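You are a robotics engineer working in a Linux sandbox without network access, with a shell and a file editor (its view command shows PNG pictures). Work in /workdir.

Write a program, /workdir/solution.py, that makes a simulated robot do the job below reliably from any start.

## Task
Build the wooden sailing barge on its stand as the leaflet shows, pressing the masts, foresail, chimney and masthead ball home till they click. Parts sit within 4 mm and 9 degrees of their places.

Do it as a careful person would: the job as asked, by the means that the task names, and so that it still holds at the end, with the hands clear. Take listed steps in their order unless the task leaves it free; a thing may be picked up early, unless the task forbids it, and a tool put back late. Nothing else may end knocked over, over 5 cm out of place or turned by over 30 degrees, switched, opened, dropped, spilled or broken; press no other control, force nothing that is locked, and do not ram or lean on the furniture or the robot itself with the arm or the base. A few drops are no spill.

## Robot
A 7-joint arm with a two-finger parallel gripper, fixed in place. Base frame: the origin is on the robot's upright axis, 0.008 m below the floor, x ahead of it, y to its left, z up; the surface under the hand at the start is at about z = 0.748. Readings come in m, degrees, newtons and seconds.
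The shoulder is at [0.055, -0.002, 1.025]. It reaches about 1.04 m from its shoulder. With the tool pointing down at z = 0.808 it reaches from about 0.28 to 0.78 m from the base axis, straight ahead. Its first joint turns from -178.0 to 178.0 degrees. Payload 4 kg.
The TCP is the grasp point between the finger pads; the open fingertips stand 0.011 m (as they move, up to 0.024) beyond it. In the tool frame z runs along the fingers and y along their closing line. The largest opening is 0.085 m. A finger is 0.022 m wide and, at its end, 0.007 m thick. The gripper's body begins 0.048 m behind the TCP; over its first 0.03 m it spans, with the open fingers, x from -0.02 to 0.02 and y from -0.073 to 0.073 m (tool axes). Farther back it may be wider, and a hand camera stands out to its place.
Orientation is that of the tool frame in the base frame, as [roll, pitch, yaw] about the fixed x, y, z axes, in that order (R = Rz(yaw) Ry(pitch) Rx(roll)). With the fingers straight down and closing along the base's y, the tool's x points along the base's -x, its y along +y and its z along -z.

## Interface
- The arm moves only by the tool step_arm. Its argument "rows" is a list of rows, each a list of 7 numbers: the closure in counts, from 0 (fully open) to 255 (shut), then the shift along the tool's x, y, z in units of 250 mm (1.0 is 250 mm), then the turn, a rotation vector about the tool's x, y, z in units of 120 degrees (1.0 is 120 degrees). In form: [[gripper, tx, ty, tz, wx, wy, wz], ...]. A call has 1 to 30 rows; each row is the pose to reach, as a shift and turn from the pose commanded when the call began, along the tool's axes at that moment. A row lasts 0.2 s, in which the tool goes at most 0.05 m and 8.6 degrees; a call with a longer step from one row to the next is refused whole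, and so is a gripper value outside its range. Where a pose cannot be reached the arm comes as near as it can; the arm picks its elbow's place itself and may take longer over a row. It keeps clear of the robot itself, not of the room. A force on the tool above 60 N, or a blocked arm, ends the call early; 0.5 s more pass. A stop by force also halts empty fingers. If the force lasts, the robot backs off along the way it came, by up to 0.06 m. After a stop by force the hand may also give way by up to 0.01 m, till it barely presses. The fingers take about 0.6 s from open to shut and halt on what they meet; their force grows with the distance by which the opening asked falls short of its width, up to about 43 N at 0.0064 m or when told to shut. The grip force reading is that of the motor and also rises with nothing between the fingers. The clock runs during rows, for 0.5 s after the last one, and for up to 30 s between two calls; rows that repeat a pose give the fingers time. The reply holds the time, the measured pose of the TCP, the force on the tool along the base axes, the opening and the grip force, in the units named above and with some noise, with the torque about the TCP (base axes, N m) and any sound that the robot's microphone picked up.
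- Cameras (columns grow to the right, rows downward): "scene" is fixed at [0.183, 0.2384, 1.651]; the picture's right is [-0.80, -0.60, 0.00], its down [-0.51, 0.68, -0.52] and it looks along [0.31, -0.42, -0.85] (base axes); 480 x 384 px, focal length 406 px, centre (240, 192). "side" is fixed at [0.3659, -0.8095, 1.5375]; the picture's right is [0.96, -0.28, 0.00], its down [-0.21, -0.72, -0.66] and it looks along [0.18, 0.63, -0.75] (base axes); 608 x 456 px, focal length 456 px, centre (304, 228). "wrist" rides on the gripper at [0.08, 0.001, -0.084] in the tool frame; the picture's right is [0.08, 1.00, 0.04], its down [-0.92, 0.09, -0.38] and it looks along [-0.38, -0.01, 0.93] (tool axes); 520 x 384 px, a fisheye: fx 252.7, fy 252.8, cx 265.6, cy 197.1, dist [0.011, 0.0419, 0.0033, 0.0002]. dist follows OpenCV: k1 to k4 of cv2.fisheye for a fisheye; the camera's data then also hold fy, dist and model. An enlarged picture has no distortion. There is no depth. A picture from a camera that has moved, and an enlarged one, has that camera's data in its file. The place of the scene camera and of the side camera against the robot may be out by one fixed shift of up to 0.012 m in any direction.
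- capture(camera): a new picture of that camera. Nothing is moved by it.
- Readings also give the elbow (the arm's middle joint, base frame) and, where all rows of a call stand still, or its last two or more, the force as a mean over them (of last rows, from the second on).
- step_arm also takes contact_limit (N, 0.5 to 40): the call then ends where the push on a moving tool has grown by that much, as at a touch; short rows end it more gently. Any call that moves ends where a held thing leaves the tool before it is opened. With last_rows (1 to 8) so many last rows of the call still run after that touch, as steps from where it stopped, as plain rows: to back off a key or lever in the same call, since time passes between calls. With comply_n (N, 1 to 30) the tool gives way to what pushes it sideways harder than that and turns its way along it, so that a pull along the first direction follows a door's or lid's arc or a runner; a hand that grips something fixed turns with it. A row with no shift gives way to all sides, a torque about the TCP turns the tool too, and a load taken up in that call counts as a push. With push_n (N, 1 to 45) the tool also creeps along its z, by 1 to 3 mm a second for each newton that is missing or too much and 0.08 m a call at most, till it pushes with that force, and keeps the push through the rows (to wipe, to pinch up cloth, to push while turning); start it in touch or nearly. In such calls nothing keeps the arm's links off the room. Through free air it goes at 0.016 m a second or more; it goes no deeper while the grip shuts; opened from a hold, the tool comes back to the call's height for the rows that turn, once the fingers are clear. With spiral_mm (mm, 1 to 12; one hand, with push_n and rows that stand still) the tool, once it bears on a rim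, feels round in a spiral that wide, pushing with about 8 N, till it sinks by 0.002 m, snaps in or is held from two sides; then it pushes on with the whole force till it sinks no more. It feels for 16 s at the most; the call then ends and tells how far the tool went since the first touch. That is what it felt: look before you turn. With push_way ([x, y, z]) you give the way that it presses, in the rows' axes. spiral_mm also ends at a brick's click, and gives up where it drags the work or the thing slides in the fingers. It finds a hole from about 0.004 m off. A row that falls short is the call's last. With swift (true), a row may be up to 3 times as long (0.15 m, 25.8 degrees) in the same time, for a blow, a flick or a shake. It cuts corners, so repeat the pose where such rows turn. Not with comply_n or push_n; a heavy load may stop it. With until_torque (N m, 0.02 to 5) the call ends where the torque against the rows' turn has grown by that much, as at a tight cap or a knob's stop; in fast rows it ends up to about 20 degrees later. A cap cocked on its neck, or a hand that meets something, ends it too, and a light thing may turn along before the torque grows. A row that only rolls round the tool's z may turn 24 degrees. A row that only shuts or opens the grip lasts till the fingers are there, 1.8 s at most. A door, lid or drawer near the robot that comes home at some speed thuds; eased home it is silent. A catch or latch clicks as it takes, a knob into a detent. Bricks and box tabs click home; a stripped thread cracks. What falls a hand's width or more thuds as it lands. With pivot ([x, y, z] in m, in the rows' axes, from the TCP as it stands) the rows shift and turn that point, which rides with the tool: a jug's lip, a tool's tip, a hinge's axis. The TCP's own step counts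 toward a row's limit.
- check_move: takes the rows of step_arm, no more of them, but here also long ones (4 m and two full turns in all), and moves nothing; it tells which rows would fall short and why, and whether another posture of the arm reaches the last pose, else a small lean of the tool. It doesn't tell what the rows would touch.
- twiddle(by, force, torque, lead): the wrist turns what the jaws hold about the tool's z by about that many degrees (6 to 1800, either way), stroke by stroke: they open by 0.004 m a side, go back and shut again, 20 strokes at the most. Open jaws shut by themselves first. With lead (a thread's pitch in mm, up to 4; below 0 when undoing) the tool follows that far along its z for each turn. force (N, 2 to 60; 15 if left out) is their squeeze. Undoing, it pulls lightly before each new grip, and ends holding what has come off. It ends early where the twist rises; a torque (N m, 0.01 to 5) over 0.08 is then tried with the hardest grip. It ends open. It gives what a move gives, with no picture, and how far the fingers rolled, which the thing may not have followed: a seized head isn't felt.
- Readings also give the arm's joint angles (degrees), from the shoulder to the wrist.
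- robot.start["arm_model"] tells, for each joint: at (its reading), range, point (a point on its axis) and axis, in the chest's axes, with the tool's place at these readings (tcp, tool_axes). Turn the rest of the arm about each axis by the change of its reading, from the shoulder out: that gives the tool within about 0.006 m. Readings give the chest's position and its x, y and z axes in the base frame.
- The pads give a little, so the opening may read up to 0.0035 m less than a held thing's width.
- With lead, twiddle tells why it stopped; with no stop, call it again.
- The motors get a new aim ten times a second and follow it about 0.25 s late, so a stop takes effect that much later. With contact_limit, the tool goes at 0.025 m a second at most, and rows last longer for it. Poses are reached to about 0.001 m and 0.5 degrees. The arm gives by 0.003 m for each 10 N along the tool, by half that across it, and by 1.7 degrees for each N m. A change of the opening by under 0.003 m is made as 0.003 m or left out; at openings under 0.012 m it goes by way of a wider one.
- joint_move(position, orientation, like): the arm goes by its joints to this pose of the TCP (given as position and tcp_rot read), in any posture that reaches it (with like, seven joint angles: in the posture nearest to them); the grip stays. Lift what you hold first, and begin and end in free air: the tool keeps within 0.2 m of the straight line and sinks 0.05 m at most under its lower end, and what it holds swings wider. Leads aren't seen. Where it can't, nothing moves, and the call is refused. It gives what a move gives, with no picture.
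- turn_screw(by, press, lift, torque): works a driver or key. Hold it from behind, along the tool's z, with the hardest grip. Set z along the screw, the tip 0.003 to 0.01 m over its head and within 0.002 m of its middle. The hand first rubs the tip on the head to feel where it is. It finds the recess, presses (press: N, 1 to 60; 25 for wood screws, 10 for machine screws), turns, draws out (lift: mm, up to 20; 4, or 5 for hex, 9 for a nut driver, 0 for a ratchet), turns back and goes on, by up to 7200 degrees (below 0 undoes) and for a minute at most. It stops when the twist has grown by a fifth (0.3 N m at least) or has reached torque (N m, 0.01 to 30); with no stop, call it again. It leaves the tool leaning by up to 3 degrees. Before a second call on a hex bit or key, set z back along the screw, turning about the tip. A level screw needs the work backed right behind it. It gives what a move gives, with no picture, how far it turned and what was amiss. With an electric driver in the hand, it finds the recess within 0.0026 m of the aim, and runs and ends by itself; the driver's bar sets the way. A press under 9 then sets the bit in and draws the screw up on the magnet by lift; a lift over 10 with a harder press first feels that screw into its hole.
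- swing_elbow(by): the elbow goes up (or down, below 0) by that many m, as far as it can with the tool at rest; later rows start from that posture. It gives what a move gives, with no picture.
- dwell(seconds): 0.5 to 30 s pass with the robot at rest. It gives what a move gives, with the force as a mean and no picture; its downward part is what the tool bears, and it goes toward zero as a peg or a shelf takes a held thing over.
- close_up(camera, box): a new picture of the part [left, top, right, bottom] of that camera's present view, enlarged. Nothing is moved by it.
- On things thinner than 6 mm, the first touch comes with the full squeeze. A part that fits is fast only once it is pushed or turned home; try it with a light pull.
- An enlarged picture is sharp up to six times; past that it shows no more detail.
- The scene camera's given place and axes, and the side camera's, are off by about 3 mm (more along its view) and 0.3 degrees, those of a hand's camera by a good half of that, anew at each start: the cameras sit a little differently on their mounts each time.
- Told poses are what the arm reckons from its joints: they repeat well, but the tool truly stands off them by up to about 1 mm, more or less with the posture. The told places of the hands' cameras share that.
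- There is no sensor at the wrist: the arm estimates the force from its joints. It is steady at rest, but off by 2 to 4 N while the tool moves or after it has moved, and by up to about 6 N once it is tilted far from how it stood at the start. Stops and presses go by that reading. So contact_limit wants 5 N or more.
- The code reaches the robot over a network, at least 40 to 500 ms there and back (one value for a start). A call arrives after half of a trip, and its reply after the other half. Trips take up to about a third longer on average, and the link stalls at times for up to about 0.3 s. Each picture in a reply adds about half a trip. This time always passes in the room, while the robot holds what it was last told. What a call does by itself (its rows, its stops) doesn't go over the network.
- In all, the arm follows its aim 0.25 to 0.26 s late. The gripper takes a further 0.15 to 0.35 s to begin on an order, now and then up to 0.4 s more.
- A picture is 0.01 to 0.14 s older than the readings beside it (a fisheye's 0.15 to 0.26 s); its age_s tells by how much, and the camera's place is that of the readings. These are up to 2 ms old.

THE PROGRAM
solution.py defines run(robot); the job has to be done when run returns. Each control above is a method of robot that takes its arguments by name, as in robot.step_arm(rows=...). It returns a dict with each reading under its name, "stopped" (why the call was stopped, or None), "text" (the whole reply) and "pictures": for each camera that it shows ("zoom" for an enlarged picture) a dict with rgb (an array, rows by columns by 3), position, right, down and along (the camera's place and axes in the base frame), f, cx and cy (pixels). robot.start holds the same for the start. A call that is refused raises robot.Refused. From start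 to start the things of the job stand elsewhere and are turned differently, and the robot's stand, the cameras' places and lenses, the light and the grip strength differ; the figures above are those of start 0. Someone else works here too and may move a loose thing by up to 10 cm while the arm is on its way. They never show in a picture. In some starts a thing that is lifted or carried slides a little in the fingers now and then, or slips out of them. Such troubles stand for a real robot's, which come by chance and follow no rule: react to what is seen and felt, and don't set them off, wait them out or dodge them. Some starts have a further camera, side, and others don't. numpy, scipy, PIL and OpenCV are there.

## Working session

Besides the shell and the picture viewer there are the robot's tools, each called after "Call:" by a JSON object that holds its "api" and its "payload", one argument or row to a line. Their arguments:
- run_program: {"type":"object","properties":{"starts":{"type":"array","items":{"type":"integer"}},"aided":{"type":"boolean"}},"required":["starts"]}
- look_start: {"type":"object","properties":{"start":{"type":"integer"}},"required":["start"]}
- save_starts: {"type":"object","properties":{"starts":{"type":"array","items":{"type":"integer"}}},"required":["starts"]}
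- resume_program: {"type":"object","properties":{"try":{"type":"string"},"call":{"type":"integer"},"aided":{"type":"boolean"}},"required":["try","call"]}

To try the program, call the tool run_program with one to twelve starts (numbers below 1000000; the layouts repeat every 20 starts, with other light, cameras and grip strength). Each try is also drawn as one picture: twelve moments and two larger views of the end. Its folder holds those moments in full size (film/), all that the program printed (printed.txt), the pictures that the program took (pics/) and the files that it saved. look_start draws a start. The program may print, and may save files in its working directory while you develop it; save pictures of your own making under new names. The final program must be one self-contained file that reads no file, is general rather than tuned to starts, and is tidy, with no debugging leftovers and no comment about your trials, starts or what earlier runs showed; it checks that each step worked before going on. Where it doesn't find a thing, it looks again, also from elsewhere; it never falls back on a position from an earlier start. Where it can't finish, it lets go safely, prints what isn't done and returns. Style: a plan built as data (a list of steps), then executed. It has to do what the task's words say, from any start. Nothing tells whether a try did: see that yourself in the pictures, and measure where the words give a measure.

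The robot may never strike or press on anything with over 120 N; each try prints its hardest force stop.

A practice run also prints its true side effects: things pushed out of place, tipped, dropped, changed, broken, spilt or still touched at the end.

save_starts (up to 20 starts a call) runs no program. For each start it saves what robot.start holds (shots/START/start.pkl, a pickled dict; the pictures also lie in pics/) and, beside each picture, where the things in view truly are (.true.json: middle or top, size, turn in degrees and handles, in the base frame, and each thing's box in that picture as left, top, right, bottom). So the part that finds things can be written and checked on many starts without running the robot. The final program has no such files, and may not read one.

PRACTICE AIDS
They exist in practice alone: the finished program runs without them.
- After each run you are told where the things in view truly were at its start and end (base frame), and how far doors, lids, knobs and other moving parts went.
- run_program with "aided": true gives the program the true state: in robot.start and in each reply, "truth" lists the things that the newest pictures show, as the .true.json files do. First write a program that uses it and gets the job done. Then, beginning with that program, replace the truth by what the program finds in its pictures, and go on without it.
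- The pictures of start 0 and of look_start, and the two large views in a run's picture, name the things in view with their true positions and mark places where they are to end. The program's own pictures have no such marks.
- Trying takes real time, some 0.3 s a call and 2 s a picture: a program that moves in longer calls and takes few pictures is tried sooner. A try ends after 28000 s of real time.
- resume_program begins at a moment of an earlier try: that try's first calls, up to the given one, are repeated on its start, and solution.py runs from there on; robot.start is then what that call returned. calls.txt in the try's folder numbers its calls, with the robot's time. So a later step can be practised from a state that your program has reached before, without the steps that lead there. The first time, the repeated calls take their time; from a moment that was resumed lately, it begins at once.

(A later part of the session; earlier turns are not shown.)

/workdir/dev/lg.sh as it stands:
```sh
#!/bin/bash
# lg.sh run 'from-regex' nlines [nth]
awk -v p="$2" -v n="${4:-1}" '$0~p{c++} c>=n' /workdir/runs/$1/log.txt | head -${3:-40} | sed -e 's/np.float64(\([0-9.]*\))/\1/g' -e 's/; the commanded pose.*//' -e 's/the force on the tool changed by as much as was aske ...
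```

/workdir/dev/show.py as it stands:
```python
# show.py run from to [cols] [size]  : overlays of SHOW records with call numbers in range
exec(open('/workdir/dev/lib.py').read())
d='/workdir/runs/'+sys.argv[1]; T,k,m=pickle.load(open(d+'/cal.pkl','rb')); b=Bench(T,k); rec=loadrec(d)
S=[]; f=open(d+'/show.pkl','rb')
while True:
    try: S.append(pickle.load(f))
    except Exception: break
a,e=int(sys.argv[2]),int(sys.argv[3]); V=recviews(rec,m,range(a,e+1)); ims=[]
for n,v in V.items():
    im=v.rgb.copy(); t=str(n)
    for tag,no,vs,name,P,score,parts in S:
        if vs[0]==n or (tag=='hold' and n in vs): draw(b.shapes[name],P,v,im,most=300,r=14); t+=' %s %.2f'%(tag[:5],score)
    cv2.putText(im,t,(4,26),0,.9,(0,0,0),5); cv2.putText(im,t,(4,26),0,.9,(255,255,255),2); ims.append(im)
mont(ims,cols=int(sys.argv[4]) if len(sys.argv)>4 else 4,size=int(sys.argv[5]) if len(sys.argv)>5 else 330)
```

```bash
cd /workdir && dev/lg.sh 026_start16 'INJECT deck' 110 | cut -c1-230; grep -n "15[0-9]\(\.[0-9]\)* N" runs/026_start16/log.txt | cut -c1-400
```

```text
INJECT deck cabin [-88.16 -0.4 54.5 ]
 #289 sa 3 t 491.30 [659.3 54.9 849.5] F [-1.2,1.2,-0.8] op 62.2 j [1,50,-8,67,8,64,84] mF[-1.19,1.18,-0.88]
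 #290 sa 4 t 492.60 [659.4 55. 889.3] F [0.2,1.3,-1.1] op 62.2 j [2,48,-9,64,8,69,84] mF[0.09,1.49,-1.59]
 #291 sa 3 t 494.40 [659.3 55. 889.1] F [0.3,1.4,-1.1] op 0.0 j [2,48,-9,64,8,69,84] mF[0.26,1.39,-1.14]
 #292 sa 3 t 495.60 [659.3 54.9 889.1] F [0.3,1.3,-1.1] op 0.0 j [2,48,-9,64,8,69,84] mF[0.25,1.39,-1.14]
TROUBLE deck cabin it slipped out of the fingers
 #293 sa 19 t 500.10 [598.4 47.1 1015.2] F [-1.1,2.4,-1.0] op 0.0 j [12,26,11,80,-5,65,4] mF[-1.11,2.32,-1.03]
 #294 close_up wrist
 #295 sa 6 t 502.00 [645.2 75.5 1015. ] F [-1.9,2.2,-0.2] op 0.0 j [13,33,10,69,-6,69,2] mF[-1.9,2.26,-0.15]
 #296 close_up wrist
 #297 sa 9 t 504.60 [471.3 60.1 1014.9] F [1.0,1.9,0.2] op 0.0 j [16,10,9,103,-2,58,-1] mF[0.92,1.83,0.18]
 #298 close_up wrist
 #299 sa 12 t 507.80 [664.6 -131.5 1014.3] F [-0.7,2.3,-1.1] op 0.0 j [-7,37,12,61,-8,73,22] mF[-0.33,2.08,-0.21]
 #300 close_up wrist
 #301 sa 9 t 510.40 [491.8 -140.9 1014.7] F [1.0,0.7,0.5] op 0.0 j [-8,15,13,97,-4,59,27] mF[0.87,0.52,0.49]
 #302 close_up wrist
 #303 sa 17 t 514.60 [631.6 283.4 1014.3] F [0.0,2.4,-1.3] op 0.0 j [30,40,8,55,-6,75,-18] mF[0.13,2.01,-1.27]
 #304 close_up wrist
 #305 close_up wrist
 #306 sa 9 t 517.50 [459.9 263.5 1014.7] F [-1.1,3.3,-0.8] op 0.0 j [38,18,7,92,-2,61,-26] mF[-1.01,2.53,-0.47]
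 #307 close_up wrist
 #308 sa 12 t 520.70 [297.5 43.1 1014.5] F [-1.4,1.6,-0.7] op 0.0 j [29,-16,14,126,5,59,-12] mF[-1.33,1.67,-0.63]
 #309 close_up wrist
 #310 close_up wrist
 #311 close_up wrist
 #312 sa 11 t 524.60 [320.6 -141.6 1014.4] F [-0.2,2.5,-0.3] op 0.0 j [12,-9,35,121,7,57,-5] mF[-0.23,2.32,-0.25]
 #313 close_up wrist
 #314 close_up wrist
 #315 swing_elbow 0 {'by': 0.3} t 526.10 [320.7 -141.4 1014.4] F [-0.2,2.5,-0.3] op 0.0 j [12,-9,35,121,7,57,-5] out of reach,approached as far as the arm can: row 1
 #316 sa 15 t 529.70 [295.7 235.5 1014.6] F [1.3,0.9,0.9] op 0.0 j [43,-1,-2,115,0,57,-10] mF[1.05,0.92,0.78]
 #317 close_up wrist
 #318 close_up wrist
 #319 close_up wrist
 #320 sa 28 t 537.40 [706.6 -339.4 1005.5] F [-0.8,3.4,0.5] op 0.0 j [-19,48,24,45,-20,70,12] mF[-0.6,3.18,0.47]
 #321 close_up wrist
 #322 sa 9 t 540.00 [517.8 -342.9 1014.4] F [-1.6,1.7,-0.5] op 0.0 j [-22,31,26,73,-16,69,23] mF[-1.35,1.56,0.16]
 #323 close_up wrist
 #324 close_up wrist
 #325 sa 15 t 544.10 [325.7 -428.3 996.9] F [0.6,2.8,0.9] op 0.0 j [-65,29,15,84,-35,75,95] mF[0.55,2.66,0.85]
 #326 close_up wrist
 #327 close_up wrist
search deck cabi 0.43 [-327. -518. -43.] 155 ; missing []
 #328 sa 3 t 546.50 [325.7 -428.4 997.1] F [0.6,2.8,0.9] op 85.1 j [-65,29,15,84,-35,75,95] mF[0.62,2.81,0.96]
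 #329 sa 16 t 550.60 [420.2 59.2 996.6] F [0.9,-1.4,-1.1] op 85.1 j [-17,21,-14,96,-16,77,93]
 #330 sa 16 t 554.40 [219.4 221. 835.2] F [-0.5,3.3,1.6] op 85.1 j [17,35,-28,118,-1,52,92] mF[-0.16,3.35,0.88]
 #331 close_up wrist
recognise deck cabin 1 score 0.59 moved [8.36 37.31 -0. ] axis 0.1 up [-0. 0.42 -0.91] other 0.00 vs truth 
 #332 sa 20 t 560.20 [196.4 284.9 835.6] F [0.1,0.5,0.3] op 85.1 j [68,47,13,93,-10,81,-32]
 #333 sa 19 t 564.30 [164.4 333.9 803.3] F [-2.3,0.7,2.0] op 85.1 j [93,71,41,70,-22,106,-123] the wrist leant on something,up to 39 N stops so far: 1 stopped in row 18: the arm was blocked
 #334 sa 6 t 566.10 [164.3 334. 883.5] F [-2.1,-0.5,1.5] op 85.1 j [94,64,43,70,-17,112,-122] mF[-2.49,-0.46,1.7] stops so far: 1
 #335 sa 9 t 567.70 [169.9 351.8 937.6] F [-1.7,0.1,-0.7] op 85.1 j [77,56,6,62,0,118,-144] out of reach,approached as far as the arm can: row 3 (row 3: joint 6 at its end (1 is at the shoulder); short by 0.009 m and 0.0 degrees) 
 #336 joint_move 0 t 571.20 [179.4 381.7 1029.4] F [-1.5,1.8,-1.5] op 85.1 j [71,14,-2,94,1,73,-90] stops so far: 1
 #337 sa 18 t 575.40 [165.1 333.1 799.3] F [-3.0,0.5,0.6] op 85.1 j [78,66,9,69,-3,101,-143] mF[-2.11,0.93,1.03] the wrist leant on something,up to 48 N hardest press of base,trunk or arm so far: 48 N stops so far: 1
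 #338 sa 6 t 577.20 [163.9 333.9 871.3] F [-0.2,0.6,-0.2] op 85.1 j [79,59,9,70,-2,108,-142] mF[-0.19,0.57,0.15] the wrist leant on something,up to 48 N hardest press of base,trunk or arm so far: 48 N stops so far: 1
 #339 sa 9 t 578.50 [171.8 354.4 939.8] F [-3.8,0.8,-0.8] op 85.1 j [79,56,10,62,-2,118,-142] out of reach,approached as far as the arm can: row 4 (row 4: joint 6 at its end (1 is at the shoulder); short by 0.023 m and 1.0 degrees
 #340 joint_move 0 t 581.90 [180.2 381.4 1029.1] F [-0.1,0.1,-0.3] op 85.1 j [70,14,-3,94,1,72,-90] hardest press of base,trunk or arm so far: 48 N stops so far: 1
 #341 sa 18 t 586.00 [163.6 332.4 799.8] F [1.1,1.4,0.6] op 85.1 j [79,66,10,70,-4,101,-143] mF[2.63,6.94,-30.17] the wrist leant on something,up to 25 N hardest press of base,trunk or arm so far: 48 N stops so far: 2,the hardest 
 #342 sa 6 t 587.80 [163.8 332.6 878.2] F [-1.8,0.0,-3.5] op 85.1 j [79,58,10,70,-3,108,-142] mF[-1.66,0.09,-3.18] the wrist leant on something,up to 15 N hardest press of base,trunk or arm so far: 48 N stops so far: 2,the hardest
 #343 sa 9 t 589.20 [170.7 353.7 943.4] F [-1.1,0.7,-0.3] op 85.1 j [79,55,11,63,-2,117,-142] out of reach,approached as far as the arm can: row 4 (row 4: joint 6 at its end (1 is at the shoulder); short by 0.022 m and 1.0 degrees
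 #344 joint_move 0 t 592.50 [179.1 382. 1029.7] F [-0.1,1.9,0.0] op 85.1 j [70,14,-3,94,1,73,-90] hardest press of base,trunk or arm so far: 48 N stops so far: 2,the hardest at 157 N
TROUBLE deck cabin there is no clear way for the arm
 #345 sa 18 t 597.00 [601.5 188.7 1029.9] F [-2.2,1.4,-0.8] op 85.1 j [25,29,10,71,-6,69,-37] hardest press of base,trunk or arm so far: 48 N stops so far: 2,the hardest at 157 N
 #346 sa 18 t 601.20 [706.8 -339.3 1005.7] F [-0.5,2.3,0.9] op 85.1 j [-24,48,11,45,-9,68,7] mF[-0.52,2.23,1.19] hardest press of base,trunk or arm so far: 48 N stops so far: 2,the hardest at 157 N
 #347 close_up wrist
 #348 close_up wrist
 #349 sa 10 t 604.50 [664.8 -130.9 1014.2] F [-0.2,0.8,0.7] op 85.1 j [-9,37,6,60,-4,73,20] mF[-0.17,1.12,0.49] hardest press of base,trunk or arm so far: 48 N stops so far: 2,the hardest at 157 N
 #350 close_up wrist
 #351 close_up wrist
 #352 sa 10 t 607.90 [645.7 75.6 1014.7] F [1.1,1.4,-0.6] op 85.1 j [10,32,5,69,-3,69,0] mF[0.99,1.66,-0.43] hardest press of base,trunk or arm so far: 48 N stops so far: 2,the hardest at 157 N
 #353 close_up wrist
 #354 close_up wrist
 #355 sa 10 t 611.50 [632.1 283. 1015.2] F [-0.4,1.4,-0.1] op 85.1 j [28,40,4,55,-3,75,-20] mF[-0.44,1.6,-0.17] hardest press of base,trunk or arm so far: 48 N stops so far: 2,the hardest at 157 N
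 #356 close_up wrist
 #357 sa 9 t 614.10 [460.2 263.8 1015.4] F [0.2,1.9,-0.1] op 85.1 j [35,18,2,92,-1,60,-28] mF[0.35,1.89,0.04] hardest press of base,trunk or arm so far: 48 N stops so far: 2,the hardest at 157 N
 #358 close_up wrist
 #359 close_up wrist
 #360 close_up wrist
 #361 sa 11 t 617.90 [471.4 60.4 1014.2] F [-0.9,3.2,-0.7] op 85.1 j [15,10,8,103,-2,58,-1] mF[-0.77,3.35,-0.65] hardest press of base,trunk or arm so far: 48 N stops so far: 2,the hardest at 157 N
 #362 close_up wrist
 #363 close_up wrist
 #364 close_up wrist
 #365 sa 11 t 622.00 [491.5 -141.7 1014.2] F [0.6,4.3,0.4] op 85.1 j [-6,15,16,97,-5,59,28] mF[0.82,3.82,0.07] hardest press of base,trunk or arm so far: 48 N stops so far: 2,the hardest at 157 N
 #366 close_up wrist
 #367 close_up wrist
 #368 close_up wrist
 #369 sa 10 t 626.30 [517.2 -343.3 1014.2] F [-0.5,0.4,0.3] op 85.1 j [-23,31,25,74,-15,68,23] mF[-0.37,0.45,0.42] hardest press of base,trunk or arm so far: 48 N stops so far: 2,the hardest at 157 N
 #370 close_up wrist
 #371 close_up wrist
 #372 close_up wrist
 #373 sa 15 t 635.50 [325.4 -427.6 996.9] F [0.1,2.8,3.3] op 85.1 j [-66,29,12,84,-34,74,94] mF[0.08,2.94,2.94] hardest press of base,trunk or arm so far: 48 N stops so far: 2,the hardest at 157 N
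 #374 close_up wrist
 #375 close_up wrist
 #376 close_up wrist
 #377 sa 17 t 641.30 [321. -141.6 1014.8] F [0.4,1.3,1.0] op 85.1 j [-27,-6,2,120,0,57,4] mF[0.14,0.75,0.76] hardest press of base,trunk or arm so far: 48 N stops so far: 2,the hardest at 157 N
 #378 close_up wrist
 #379 close_up wrist
 #380 close_up wrist
 #381 close_up wrist
 #382 sa 11 t 647.70 [297.9 44.4 1014.3] F [-0.5,0.3,-0.4] op 85.1 j [-11,-15,-16,125,-6,59,3] mF[-0.34,0.25,-0.44] hardest press of base,trunk or arm so far: 48 N stops so far: 2,the hardest at 157 N
 #383 close_up wrist
 #384 close_up wrist
 #385 sa 10 t 653.10 [294.9 235.4 1014.6] F [0.1,0.7,0.7] op 85.1 j [6,0,-38,114,0,56,-9] mF[0.13,0.89,0.43] hardest press of base,trunk or arm so far: 48 N stops so far: 2,the hardest at 157 N
 #386 close_up wrist
 #387 close_up wrist
 #388 close_up wrist
search barrel 0.93 [198. -174. -38.] 0 ; lifebuoy 0.91 [241. -190. -44.] 0 ; barrel 0.90 [1. -149. -38.] 0 ; topsail 0.89 [-238. -24. -36.] 4 ; barrel 0.87 [24. -81. -38.] 0 ; barrel 0.87 [-33. -297. -47.] 0 ; masthead 0.81 [364. 
 #389 swing_elbow 0 {'by': 0.3} t 656.70 [294.9 235.5 1014.6] F [0.1,0.7,0.6] op 85.1 j [6,0,-38,114,0,56,-9] out of reach,approached as far as the arm can: row 1 hardest press of base,trunk or arm so far: 48 N stops so far: 2,the
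 #390 sa 15 t 660.30 [599.5 46.9 1014. ] F [-2.6,1.7,-0.1] op 85.1 j [-7,28,-20,78,11,66,-8] mF[-2.59,2.03,-0.01] hardest press of base,trunk or arm so far: 48 N stops so far: 2,the hardest at 157 N
 #391 close_up wrist
 #392 close_up wrist
479:  #341 step_arm 18  t 586.00 [163.6 332.4 799.8] F [1.1, 1.4, 0.6] op 85.1 j [79, 66, 10, 70, -4, 101, -143] mean force: [2.63, 6.94, -30.17] the wrist leant on something, up to 25 N hardest press of base, trunk or arm so far: 48 N stops so far: 2, the hardest at 157 N stopped in row 18: the force on the tool passed its limit at 157 N (the readings are from after the stop); the commanded pose 
480:  #342 step_arm 6  t 587.80 [163.8 332.6 878.2] F [-1.8, 0.0, -3.5] op 85.1 j [79, 58, 10, 70, -3, 108, -142] mean force: [-1.66, 0.09, -3.18] the wrist leant on something, up to 15 N hardest press of base, trunk or arm so far: 48 N stops so far: 2, the hardest at 157 N
481:  #343 step_arm 9  t 589.20 [170.7 353.7 943.4] F [-1.1, 0.7, -0.3] op 85.1 j [79, 55, 11, 63, -2, 117, -142] out of reach, approached as far as the arm can: row 4 (row 4: joint 6 at its end (1 is at the shoulder); short by 0.022 m and 1.0 degrees) hardest press of base, trunk or arm so far: 48 N stops so far: 2, the hardest at 157 N
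482:  #344 joint_move 0  t 592.50 [ 179.1  382.  1029.7] F [-0.1, 1.9, 0.0] op 85.1 j [70, 14, -3, 94, 1, 73, -90] hardest press of base, trunk or arm so far: 48 N stops so far: 2, the hardest at 157 N
484:  #345 step_arm 18  t 597.00 [ 601.5  188.7 1029.9] F [-2.2, 1.4, -0.8] op 85.1 j [25, 29, 10, 71, -6, 69, -37] hardest press of base, trunk or arm so far: 48 N stops so far: 2, the hardest at 157 N
485:  #346 step_arm 18  t 601.20 [ 706.8 -339.3 1005.7] F [-0.5, 2.3, 0.9] op 85.1 j [-24, 48, 11, 45, -9, 68, 7] mean force: [-0.52, 2.23, 1.19] hardest press of base, trunk or arm so far: 48 N stops so far: 2, the hardest at 157 N
488:  #349 step_arm 10  t 604.50 [ 664.8 -130.9 1014.2] F [-0.2, 0.8, 0.7] op 85.1 j [-9, 37, 6, 60, -4, 73, 20] mean force: [-0.17, 1.12, 0.49] hardest press of base, trunk or arm so far: 48 N stops so far: 2, the hardest at 157 N
491:  #352 step_arm 10  t 607.90 [ 645.7   75.6 1014.7] F [1.1, 1.4, -0.6] op 85.1 j [10, 32, 5, 69, -3, 69, 0] mean force: [0.99, 1.66, -0.43] hardest press of base, trunk or arm so far: 48 N stops so far: 2, the hardest at 157 N
494:  #355 step_arm 10  t 611.50 [ 632.1  283.  1015.2] F [-0.4, 1.4, -0.1] op 85.1 j [28, 40, 4, 55, -3, 75, -20] mean force: [-0.44, 1.6, -0.17] hardest press of base, trunk or arm so far: 48 N stops so far: 2, the hardest at 157 N
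496:  #357 step_arm 9  t 614.10 [ 460.2  263.8 1015.4] F [0.2, 1.9, -0.1] op 85.1 j [35, 18, 2, 92, -1, 60, -28] mean force: [0.35, 1.89, 0.04] hardest press of base, trunk or arm so far: 48 N stops so far: 2, the hardest at 157 N
500:  #361 step_arm 11  t 617.90 [ 471.4   60.4 1014.2] F [-0.9, 3.2, -0.7] op 85.1 j [15, 10, 8, 103, -2, 58, -1] mean force: [-0.77, 3.35, -0.65] hardest press of base, trunk or arm so far: 48 N stops so far: 2, the hardest at 157 N
504:  #365 step_arm 11  t 622.00 [ 491.5 -141.7 1014.2] F [0.6, 4.3, 0.4] op 85.1 j [-6, 15, 16, 97, -5, 59, 28] mean force: [0.82, 3.82, 0.07] hardest press of base, trunk or arm so far: 48 N stops so far: 2, the hardest at 157 N
508:  #369 step_arm 10  t 626.30 [ 517.2 -343.3 1014.2] F [-0.5, 0.4, 0.3] op 85.1 j [-23, 31, 25, 74, -15, 68, 23] mean force: [-0.37, 0.45, 0.42] hardest press of base, trunk or arm so far: 48 N stops so far: 2, the hardest at 157 N
512:  #373 step_arm 15  t 635.50 [ 325.4 -427.6  996.9] F [0.1, 2.8, 3.3] op 85.1 j [-66, 29, 12, 84, -34, 74, 94] mean force: [0.08, 2.94, 2.94] hardest press of base, trunk or arm so far: 48 N stops so far: 2, the hardest at 157 N
516:  #377 step_arm 17  t 641.30 [ 321.  -141.6 1014.8] F [0.4, 1.3, 1.0] op 85.1 j [-27, -6, 2, 120, 0, 57, 4] mean force: [0.14, 0.75, 0.76] hardest press of base, trunk or arm so far: 48 N stops so far: 2, the hardest at 157 N
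521:  #382 step_arm 11  t 647.70 [ 297.9   44.4 1014.3] F [-0.5, 0.3, -0.4] op 85.1 j [-11, -15, -16, 125, -6, 59, 3] mean force: [-0.34, 0.25, -0.44] hardest press of base, trunk or arm so far: 48 N stops so far: 2, the hardest at 157 N
524:  #385 step_arm 10  t 653.10 [ 294.9  235.4 1014.6] F [0.1, 0.7, 0.7] op 85.1 j [6, 0, -38, 114, 0, 56, -9] mean force: [0.13, 0.89, 0.43] hardest press of base, trunk or arm so far: 48 N stops so far: 2, the hardest at 157 N
529:  #389 swing_elbow 0 {'by': 0.3} t 656.70 [ 294.9  235.5 1014.6] F [0.1, 0.7, 0.6] op 85.1 j [6, 0, -38, 114, 0, 56, -9] out of reach, approached as far as the arm can: row 1 hardest press of base, trunk or arm so far: 48 N stops so far: 2, the hardest at 157 N
530:  #390 step_arm 15  t 660.30 [ 599.5   46.9 1014. ] F [-2.6, 1.7, -0.1] op 85.1 j [-7, 28, -20, 78, 11, 66, -8] mean force: [-2.59, 2.03, -0.01] hardest press of base, trunk or arm so far: 48 N stops so far: 2, the hardest at 157 N
533:  #393 step_arm 6  t 662.50 [ 645.6   75.6 1014. ] F [-1.5, 1.0, -2.2] op 85.1 j [-4, 34, -21, 68, 14, 70, -12] mean force: [-1.62, 0.9, -2.29] hardest press of base, trunk or arm so far: 48 N stops so far: 2, the hardest at 157 N
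535:  #395 step_arm 9  t 665.10 [ 471.3   60.1 1014.5] F [1.2, 0.6, 1.8] op 85.1 j [-12, 11, -23, 102, 6, 58, -9] mean force: [0.8, 0.66, 1.8] hardest press of base, trunk or arm so far: 48 N stops so far: 2, the hardest at 157 N
537:  #397 step_arm 12  t 668.30 [ 664.7 -131.3 1014.4] F [-0.4, 2.6, 2.0] op 85.1 j [-21, 38, -18, 60, 12, 73, 10] mean force: [-0.17, 2.7, 1.74] hardest press of base, trunk or arm so far: 48 N stops so far: 2, the hardest at 157 N
539:  #399 step_arm 9  t 670.90 [ 492.  -141.  1014.3] F [0.3, 0.8, 0.3] op 85.1 j [-33, 16, -19, 96, 6, 59, 17] mean force: [0.06, 0.77, 0.06] hardest press of base, trunk or arm so far: 48 N stops so far: 2, the hardest at 157 N
< truncated lines 134-151 >
...8 N stops so far: 2, the hardest at 157 N
602:  #459 step_arm 21  t 762.70 [ 459.5  263.3 1014.2] F [-0.3, 0.2, -0.2] op 85.1 j [33, 18, -1, 92, 1, 60, -29] mean force: [-0.49, 0.58, -0.12] hardest press of base, trunk or arm so far: 48 N stops so far: 2, the hardest at 157 N
604:  #461 step_arm 17  t 766.90 [ 665.1 -130.9 1013.9] F [-0.2, 0.8, 0.5] op 85.1 j [-9, 37, 6, 61, -4, 72, 20] mean force: [-0.27, 0.72, 0.25] hardest press of base, trunk or arm so far: 48 N stops so far: 2, the hardest at 157 N
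607:  #464 step_arm 10  t 769.80 [ 645.6   75.7 1014.7] F [-0.2, 0.1, 0.7] op 85.1 j [10, 33, 5, 68, -3, 69, 0] mean force: [-0.15, 0.45, 0.38] hardest press of base, trunk or arm so far: 48 N stops so far: 2, the hardest at 157 N
609:  #466 step_arm 16  t 773.90 [ 705.3 -340.  1005. ] F [-0.5, 0.7, 1.1] op 85.1 j [-24, 47, 11, 46, -10, 68, 7] mean force: [-0.64, 0.54, 1.01] hardest press of base, trunk or arm so far: 48 N stops so far: 2, the hardest at 157 N
611:  #468 step_arm 21  t 778.90 [ 631.2  283.7 1014.7] F [1.1, 0.7, 1.2] op 85.1 j [29, 40, 6, 55, -4, 75, -19] mean force: [1.03, 0.9, 1.41] hardest press of base, trunk or arm so far: 48 N stops so far: 2, the hardest at 157 N
614:  #470 step_arm 20  t 783.90 [ 379.8 -281.5 1014.2] F [1.3, 2.6, 0.8] op 85.1 j [-27, 23, 36, 90, -26, 80, -47] hardest press of base, trunk or arm so far: 48 N stops so far: 2, the hardest at 157 N
615:  #471 step_arm 19  t 788.30 [  71.4 -280.4  868.7] F [0.0, 1.1, 1.8] op 85.1 j [-71, 34, 54, 121, -42, 72, -46] mean force: [0.15, 0.81, 1.15] hardest press of base, trunk or arm so far: 48 N stops so far: 2, the hardest at 157 N
619:  #473 swing_elbow 0 {'by': 0.3} t 790.40 [  71.3 -280.5  869. ] F [-0.5, 2.7, 0.6] op 85.1 j [-87, 28, 29, 120, -33, 63, -58] out of reach, approached as far as the arm can: row 1 hardest press of base, trunk or arm so far: 48 N stops so far: 2, the hardest at 157 N
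620:  #474 step_arm 16  t 794.90 [ 328.9 -427.4 1004.9] F [-0.5, 4.8, 0.2] op 85.1 j [-60, 26, 10, 82, -18, 71, -37] hardest press of base, trunk or arm so far: 48 N stops so far: 2, the hardest at 157 N
621:  #475 step_arm 15  t 799.30 [ 704.6 -340.  1004.7] F [0.0, 0.1, -0.6] op 85.1 j [-30, 47, -6, 45, 5, 67, 1] mean force: [-0.02, 0.27, -0.78] hardest press of base, trunk or arm so far: 48 N stops so far: 2, the hardest at 157 N
624:  #478 step_arm 10  t 802.60 [ 665.7 -130.3 1014.6] F [-1.6, 2.3, 0.8] op 85.1 j [-18, 38, -12, 60, 8, 73, 12] mean force: [-1.47, 2.36, 0.51] hardest press of base, trunk or arm so far: 48 N stops so far: 2, the hardest at 157 N
627:  #481 step_arm 10  t 805.90 [ 645.9   75.6 1014.6] F [0.6, 0.9, 1.1] op 85.1 j [1, 34, -12, 67, 8, 70, -7] mean force: [0.36, 0.9, 1.3] hardest press of base, trunk or arm so far: 48 N stops so far: 2, the hardest at 157 N
630:  #484 step_arm 10  t 809.40 [ 631.4  283.3 1014.2] F [-3.2, 0.5, -0.4] op 85.1 j [21, 41, -13, 55, 10, 75, -27] mean force: [-3.04, 1.05, -0.37] hardest press of base, trunk or arm so far: 48 N stops so far: 2, the hardest at 157 N
632:  #486 step_arm 9  t 812.00 [ 460.   263.2 1014.2] F [-1.4, 2.1, 0.2] op 85.1 j [22, 19, -16, 92, 6, 60, -34] mean force: [-1.6, 2.1, 0.16] hardest press of base, trunk or arm so far: 48 N stops so far: 2, the hardest at 157 N
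636:  #490 step_arm 11  t 815.80 [ 471.4   59.7 1014.7] F [-0.9, 3.6, 0.2] op 85.1 j [0, 10, -10, 102, 2, 58, -5] mean force: [-0.93, 3.52, 0.22] hardest press of base, trunk or arm so far: 48 N stops so far: 2, the hardest at 157 N
640:  #494 step_arm 11  t 819.70 [ 493.  -141.1 1015. ] F [-2.1, 4.3, 0.6] op 85.1 j [-20, 15, -2, 96, 0, 59, 23] mean force: [-2.2, 3.98, 0.54] hardest press of base, trunk or arm so far: 48 N stops so far: 2, the hardest at 157 N
645:  #499 step_arm 10  t 824.70 [ 518.9 -343.4 1014.9] F [0.9, 2.3, 0.6] op 85.1 j [-32, 30, 8, 72, -5, 68, 16] mean force: [0.86, 2.42, 0.62] hardest press of base, trunk or arm so far: 48 N stops so far: 2, the hardest at 157 N
648:  #502 step_arm 15  t 832.10 [ 326.3 -428.6  997.1] F [0.1, 4.1, 0.7] op 85.1 j [-78, 29, -6, 84, -26, 70, 87] mean force: [0.18, 3.98, 0.55] hardest press of base, trunk or arm so far: 48 N stops so far: 2, the hardest at 157 N
652:  #506 step_arm 17  t 837.70 [ 320.9 -141.3 1014.1] F [-0.4, 1.3, 2.2] op 85.1 j [-44, -6, -14, 119, -2, 57, 6] mean force: [-0.57, 1.54, 2.16] hardest press of base, trunk or arm so far: 48 N stops so far: 2, the hardest at 157 N
655:  #509 step_arm 11  t 843.20 [ 297.6   43.3 1014.4] F [-1.0, 2.0, 0.7] op 85.1 j [-14, -15, -18, 125, -7, 60, 4] mean force: [-0.56, 1.65, 0.44] hardest press of base, trunk or arm so far: 48 N stops so far: 2, the hardest at 157 N
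658:  #512 step_arm 10  t 847.50 [ 294.8  235.7 1014.1] F [-1.1, 0.5, 0.9] op 85.1 j [2, 0, -41, 114, -1, 56, -8] mean force: [-1.18, 0.67, 0.37] hardest press of base, trunk or arm so far: 48 N stops so far: 2, the hardest at 157 N
663:  #516 swing_elbow 0 {'by': 0.3} t 849.90 [ 294.8  235.7 1014.2] F [-1.1, 0.5, 0.8] op 85.1 j [2, 0, -41, 114, -1, 56, -8] out of reach, approached as far as the arm can: row 1 hardest press of base, trunk or arm so far: 48 N stops so far: 2, the hardest at 157 N
664:  #517 step_arm 16  t 853.80 [ 319.9  -36.2 1015.5] F [-1.4, 0.3, 1.0] op 85.1 j [-13, 9, -16, 106, 10, 82, -78] hardest press of base, trunk or arm so far: 48 N stops so far: 2, the hardest at 157 N
665:  #518 step_arm 15  t 857.40 [ 242.3 -133.4  834.2] F [-2.0, 3.4, 1.8] op 85.1 j [-24, 34, 0, 119, 11, 59, -112] mean force: [-1.93, 2.75, 1.4] hardest press of base, trunk or arm so far: 48 N stops so far: 2, the hardest at 157 N
668:  #520 step_arm 28  t 864.70 [ 172.1 -184.9  796.2] F [-2.1, 0.6, 0.0] op 85.1 j [-54, 52, -30, 115, 36, 72, -2] mean force: [-2.06, 0.49, -0.39] hardest press of base, trunk or arm so far: 48 N stops so far: 2, the hardest at 157 N
672:  #522 step_arm 22  t 870.30 [  64.6 -215.3  999.8] F [-0.1, 1.2, 0.3] op 85.1 j [-129, 2, -14, 119, -18, 76, 126] mean force: [-0.07, 1.53, 0.27] hardest press of base, trunk or arm so far: 48 N stops so far: 2, the hardest at 157 N
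679:  #529 step_arm 25  t 881.80 [ 321.2 -141.2 1015.2] F [-1.3, 1.1, 0.4] op 85.1 j [-107, -14, -62, 118, -18, 60, 27] mean force: [-1.11, 1.1, 0.32] hardest press of base, trunk or arm so far: 48 N stops so far: 2, the hardest at 157 N
682:  #532 swing_elbow 0 {'by': 0.3} t 883.90 [ 321.2 -140.7 1015.3] F [-0.2, 1.1, 0.4] op 85.1 j [-97, -11, -56, 118, -13, 59, 21] out of reach, approached as far as the arm can: row 1 hardest press of base, trunk or arm so far: 48 N stops so far: 2, the hardest at 157 N
683:  #533 step_arm 10  t 888.90 [ 297.2   42.9 1013.7] F [-2.8, -0.1, 0.4] op 85.1 j [-10, -15, -15, 125, -5, 59, 3] mean force: [-2.78, -0.17, 0.38] hardest press of base, trunk or arm so far: 48 N stops so far: 2, the hardest at 157 N
686:  #536 step_arm 23  t 894.80 [ 325.5 -428.9  996.2] F [-0.7, 1.2, 1.2] op 85.1 j [-64, 29, 17, 85, -37, 75, 96] mean force: [-0.71, 1.14, 0.91] hardest press of base, trunk or arm so far: 48 N stops so far: 2, the hardest at 157 N
690:  #540 step_arm 16  t 899.50 [ 492.6 -142.2 1015.1] F [-2.6, -0.9, 0.7] op 85.1 j [-8, 15, 14, 96, -5, 60, 28] mean force: [-2.28, -0.9, 0.61] hardest press of base, trunk or arm so far: 48 N stops so far: 2, the hardest at 157 N
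692:  #542 step_arm 11  t 902.50 [ 470.9   60.8 1013.9] F [-2.3, 0.8, 1.1] op 85.1 j [13, 10, 5, 103, -1, 57, -2] mean force: [-2.37, 0.8, 1.13] hardest press of base, trunk or arm so far: 48 N stops so far: 2, the hardest at 157 N
695:  #545 step_arm 16  t 906.60 [ 517.2 -342.4 1013.9] F [-0.6, 1.5, 1.1] op 85.1 j [-26, 30, 19, 73, -11, 68, 20] mean force: [-0.76, 1.62, 0.99] hardest press of base, trunk or arm so far: 48 N stops so far: 2, the hardest at 157 N
698:  #548 step_arm 25  t 912.70 [ 295.2  235.8 1014.2] F [-1.2, 0.7, -0.5] op 85.1 j [33, -1, -12, 115, 0, 56, -10] mean force: [-1.15, 0.79, -0.64] hardest press of base, trunk or arm so far: 48 N stops so far: 2, the hardest at 157 N
702:  #552 step_arm 21  t 918.50 [ 665.3 -131.1 1014.7] F [-2.2, 1.2, -1.4] op 85.1 j [-8, 37, 8, 61, -6, 73, 21] mean force: [-1.27, 0.85, -1.45] hardest press of base, trunk or arm so far: 48 N stops so far: 2, the hardest at 157 N
704:  #554 step_arm 17  t 922.70 [ 459.9  263.7 1014.4] F [-0.1, 0.1, 0.1] op 85.1 j [35, 18, 2, 92, -1, 60, -28] mean force: [-0.1, -0.01, 0.07] hardest press of base, trunk or arm so far: 48 N stops so far: 2, the hardest at 157 N
707:  #557 step_arm 11  t 926.00 [ 645.5   76.  1013.8] F [-0.5, 1.2, -1.4] op 85.1 j [10, 33, 6, 68, -3, 69, 0] mean force: [-0.45, 1.24, -0.94] hardest press of base, trunk or arm so far: 48 N stops so far: 2, the hardest at 157 N
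709:  #559 step_arm 16  t 930.00 [ 705.  -340.2 1005.5] F [0.1, -0.7, 0.6] op 85.1 j [-23, 48, 13, 45, -11, 68, 8] mean force: [0.0, -0.44, 0.94] hardest press of base, trunk or arm so far: 48 N stops so far: 2, the hardest at 157 N
711:  #561 step_arm 21  t 935.10 [ 632.   283.3 1014.4] F [-1.4, 1.7, -0.2] op 85.1 j [30, 40, 7, 55, -5, 76, -19] mean force: [-1.5, 1.81, -0.32] hardest press of base, trunk or arm so far: 48 N stops so far: 2, the hardest at 157 N
714:  #563 step_arm 30  t 942.00 [ 124.3 -343.2 1013.7] F [1.3, 0.0, 1.5] op 85.1 j [-44, 30, 56, 88, -16, 94, -63] hardest press of base, trunk or arm so far: 48 N stops so far: 2, the hardest at 157 N
715:  #564 step_arm 30  t 948.60 [-47.8 -24.7 859.5] F [-0.2, 3.2, -1.0] op 85.1 j [-123, 52, 65, 129, -24, 75, -91] mean force: [-0.46, 3.39, -1.63] hardest press of base, trunk or arm so far: 48 N stops so far: 2, the hardest at 157 N
719:  #566 swing_elbow 0 {'by': 0.3} t 953.50 [-48.1 -25.  859.6] F [-0.6, 2.5, -1.9] op 85.1 j [-152, 36, 18, 128, -6, 65, -128] out of reach, approached as far as the arm can: row 1 hardest press of base, trunk or arm so far: 48 N stops so far: 2, the hardest at 157 N
720:  #567 step_arm 26  t 959.50 [  -3.1 -409.  1003.5] F [-0.7, 3.2, 0.4] op 85.1 j [-111, 29, -21, 80, 9, 88, -78] hardest press of base, trunk or arm so far: 48 N stops so far: 2, the hardest at 157 N
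721:  #568 step_arm 26  t 965.20 [ 704.1 -337.4 1007.5] F [-2.2, 1.2, 0.5] op 85.1 j [-42, 53, -47, 45, 42, 73, -14] mean force: [-2.6, 1.1, 0.54] hardest press of base, trunk or arm so far: 48 N stops so far: 2, the hardest at 157 N
724:  #571 swing_elbow 0 {'by': 0.3} t 967.70 [ 704.1 -337.4 1007.6] F [-0.1, -0.1, 0.4] op 85.1 j [-34, 48, -19, 45, 17, 68, -4] out of reach, approached as far as the arm can: row 1 hardest press of base, trunk or arm so far: 48 N stops so far: 2, the hardest at 157 N
725:  #572 step_arm 10  t 970.30 [ 664.9 -131.2 1014.8] F [-0.5, 1.4, -1.3] op 85.1 j [-24, 39, -25, 60, 17, 74, 7] mean force: [-0.61, 1.44, -1.26] hardest press of base, trunk or arm so far: 48 N stops so far: 2, the hardest at 157 N
728:  #575 step_arm 10  t 973.50 [ 645.8   75.8 1014.8] F [1.6, -0.9, 0.7] op 85.1 j [-6, 35, -26, 68, 17, 70, -14] mean force: [1.64, -0.79, 0.65] hardest press of base, trunk or arm so far: 48 N stops so far: 2, the hardest at 157 N
731:  #578 step_arm 10  t 976.90 [ 631.3  283.5 1014.6] F [-0.4, 0.7, 1.6] op 85.1 j [15, 42, -26, 54, 19, 76, -31] mean force: [-0.82, 1.07, 1.49] hardest press of base, trunk or arm so far: 48 N stops so far: 2, the hardest at 157 N
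733:  #580 step_arm 9  t 979.50 [ 459.6  263.6 1014.5] F [0.6, 2.1, -2.5] op 85.1 j [12, 21, -31, 91, 13, 61, -40] mean force: [0.38, 1.65, -2.15] hardest press of base, trunk or arm so far: 48 N stops so far: 2, the hardest at 157 N
736:  #583 swing_elbow 0 {'by': 0.3} t 981.50 [ 459.7  263.7 1014.5] F [-0.3, 2.0, -2.7] op 85.1 j [24, 18, -13, 92, 5, 60, -33] out of reach, approached as far as the arm can: row 1 hardest press of base, trunk or arm so far: 48 N stops so far: 2, the hardest at 157 N
737:  #584 step_arm 11  t 984.30 [ 471.9   60.4 1014.6] F [-1.8, 2.5, -0.7] op 85.1 j [2, 10, -7, 102, 2, 58, -5] mean force: [-1.9, 2.18, -0.58] hardest press of base, trunk or arm so far: 48 N stops so far: 2, the hardest at 157 N
742:  #589 step_arm 11  t 988.40 [ 492.6 -141.8 1014.4] F [-1.0, 3.0, 1.4] op 85.1 j [-18, 15, 1, 96, -1, 60, 24] mean force: [-0.91, 2.72, 1.12] hardest press of base, trunk or arm so far: 48 N stops so far: 2, the hardest at 157 N
746:  #593 step_arm 10  t 992.50 [ 518.4 -342.8 1014.1] F [0.5, 2.5, 0.4] op 85.1 j [-31, 30, 11, 73, -7, 68, 16] mean force: [0.37, 2.66, 0.4] hardest press of base, trunk or arm so far: 48 N stops so far: 2, the hardest at 157 N
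750:  #597 step_arm 15  t 1000.10 [ 326.9 -428.7  996.8] F [0.6, 2.2, -0.9] op 85.1 j [-75, 29, -2, 84, -28, 71, 89] mean force: [0.95, 1.67, -1.11] hardest press of base, trunk or arm so far: 48 N stops so far: 2, the hardest at 157 N
754:  #601 step_arm 17  t 1006.00 [ 321.6 -141.8 1014.5] F [-0.4, -1.5, -0.7] op 85.1 j [-40, -6, -10, 119, -2, 57, 6] mean force: [-0.48, -1.47, -0.82] hardest press of base, trunk or arm so far: 48 N stops so far: 2, the hardest at 157 N
757:  #604 step_arm 11  t 1011.50 [ 296.9   43.1 1014.3] F [0.9, -1.3, -2.1] op 85.1 j [-14, -15, -17, 125, -6, 60, 4] mean force: [0.61, -1.19, -2.04] hardest press of base, trunk or arm so far: 48 N stops so far: 2, the hardest at 157 N
760:  #607 step_arm 10  t 1015.90 [ 294.1  235.3 1014.2] F [0.0, 1.5, 0.8] op 85.1 j [3, 0, -41, 114, 0, 56, -9] mean force: [-0.2, 1.6, 0.34] hardest press of base, trunk or arm so far: 48 N stops so far: 2, the hardest at 157 N
766:  #612 swing_elbow 0 {'by': 0.3} t 1020.90 [ 294.1  235.3 1014.2] F [0.0, 1.5, 0.9] op 85.1 j [3, 0, -41, 114, -1, 56, -9] out of reach, approached as far as the arm can: row 1 hardest press of base, trunk or arm so far: 48 N stops so far: 2, the hardest at 157 N
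767:  #613 step_arm 16  t 1024.70 [ 320.4  -36.2 1014.6] F [-1.4, 1.3, 0.4] op 85.1 j [-12, 9, -15, 106, 10, 82, -78] hardest press of base, trunk or arm so far: 48 N stops so far: 2, the hardest at 157 N
768:  #614 step_arm 15  t 1028.30 [ 242.5 -132.3  835. ] F [-1.2, 0.5, 1.5] op 85.1 j [-25, 34, -1, 119, 11, 59, -112] mean force: [-1.18, 0.62, 1.24] hardest press of base, trunk or arm so far: 48 N stops so far: 2, the hardest at 157 N
771:  #616 step_arm 25  t 1034.90 [ 183.2 -199.2  797.1] F [1.5, 1.3, 1.3] op 85.1 j [-59, 51, -26, 110, 28, 72, -10] mean force: [1.58, 1.23, 0.59] hardest press of base, trunk or arm so far: 48 N stops so far: 2, the hardest at 157 N
774:  #618 step_arm 18  t 1040.20 [-54.5 -69.7 794.8] F [0.1, 1.6, 0.1] op 85.1 j [-142, 44, -2, 126, 6, 54, 10] mean force: [0.12, 1.45, 0.07] hardest press of base, trunk or arm so far: 48 N stops so far: 2, the hardest at 157 N
778:  #620 step_arm 16  t 1044.30 [-281.9 -207.7 1029.8] F [0.4, 0.3, -1.1] op 85.1 j [-149, 14, -1, 94, 0, 73, 24] mean force: [0.27, 0.24, -1.18] hardest press of base, trunk or arm so far: 48 N stops so far: 2, the hardest at 157 N
```

```bash
cd /workdir && python3 dev/show.py 026_start16 294 331 6 250
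```

```text
(no output)
```

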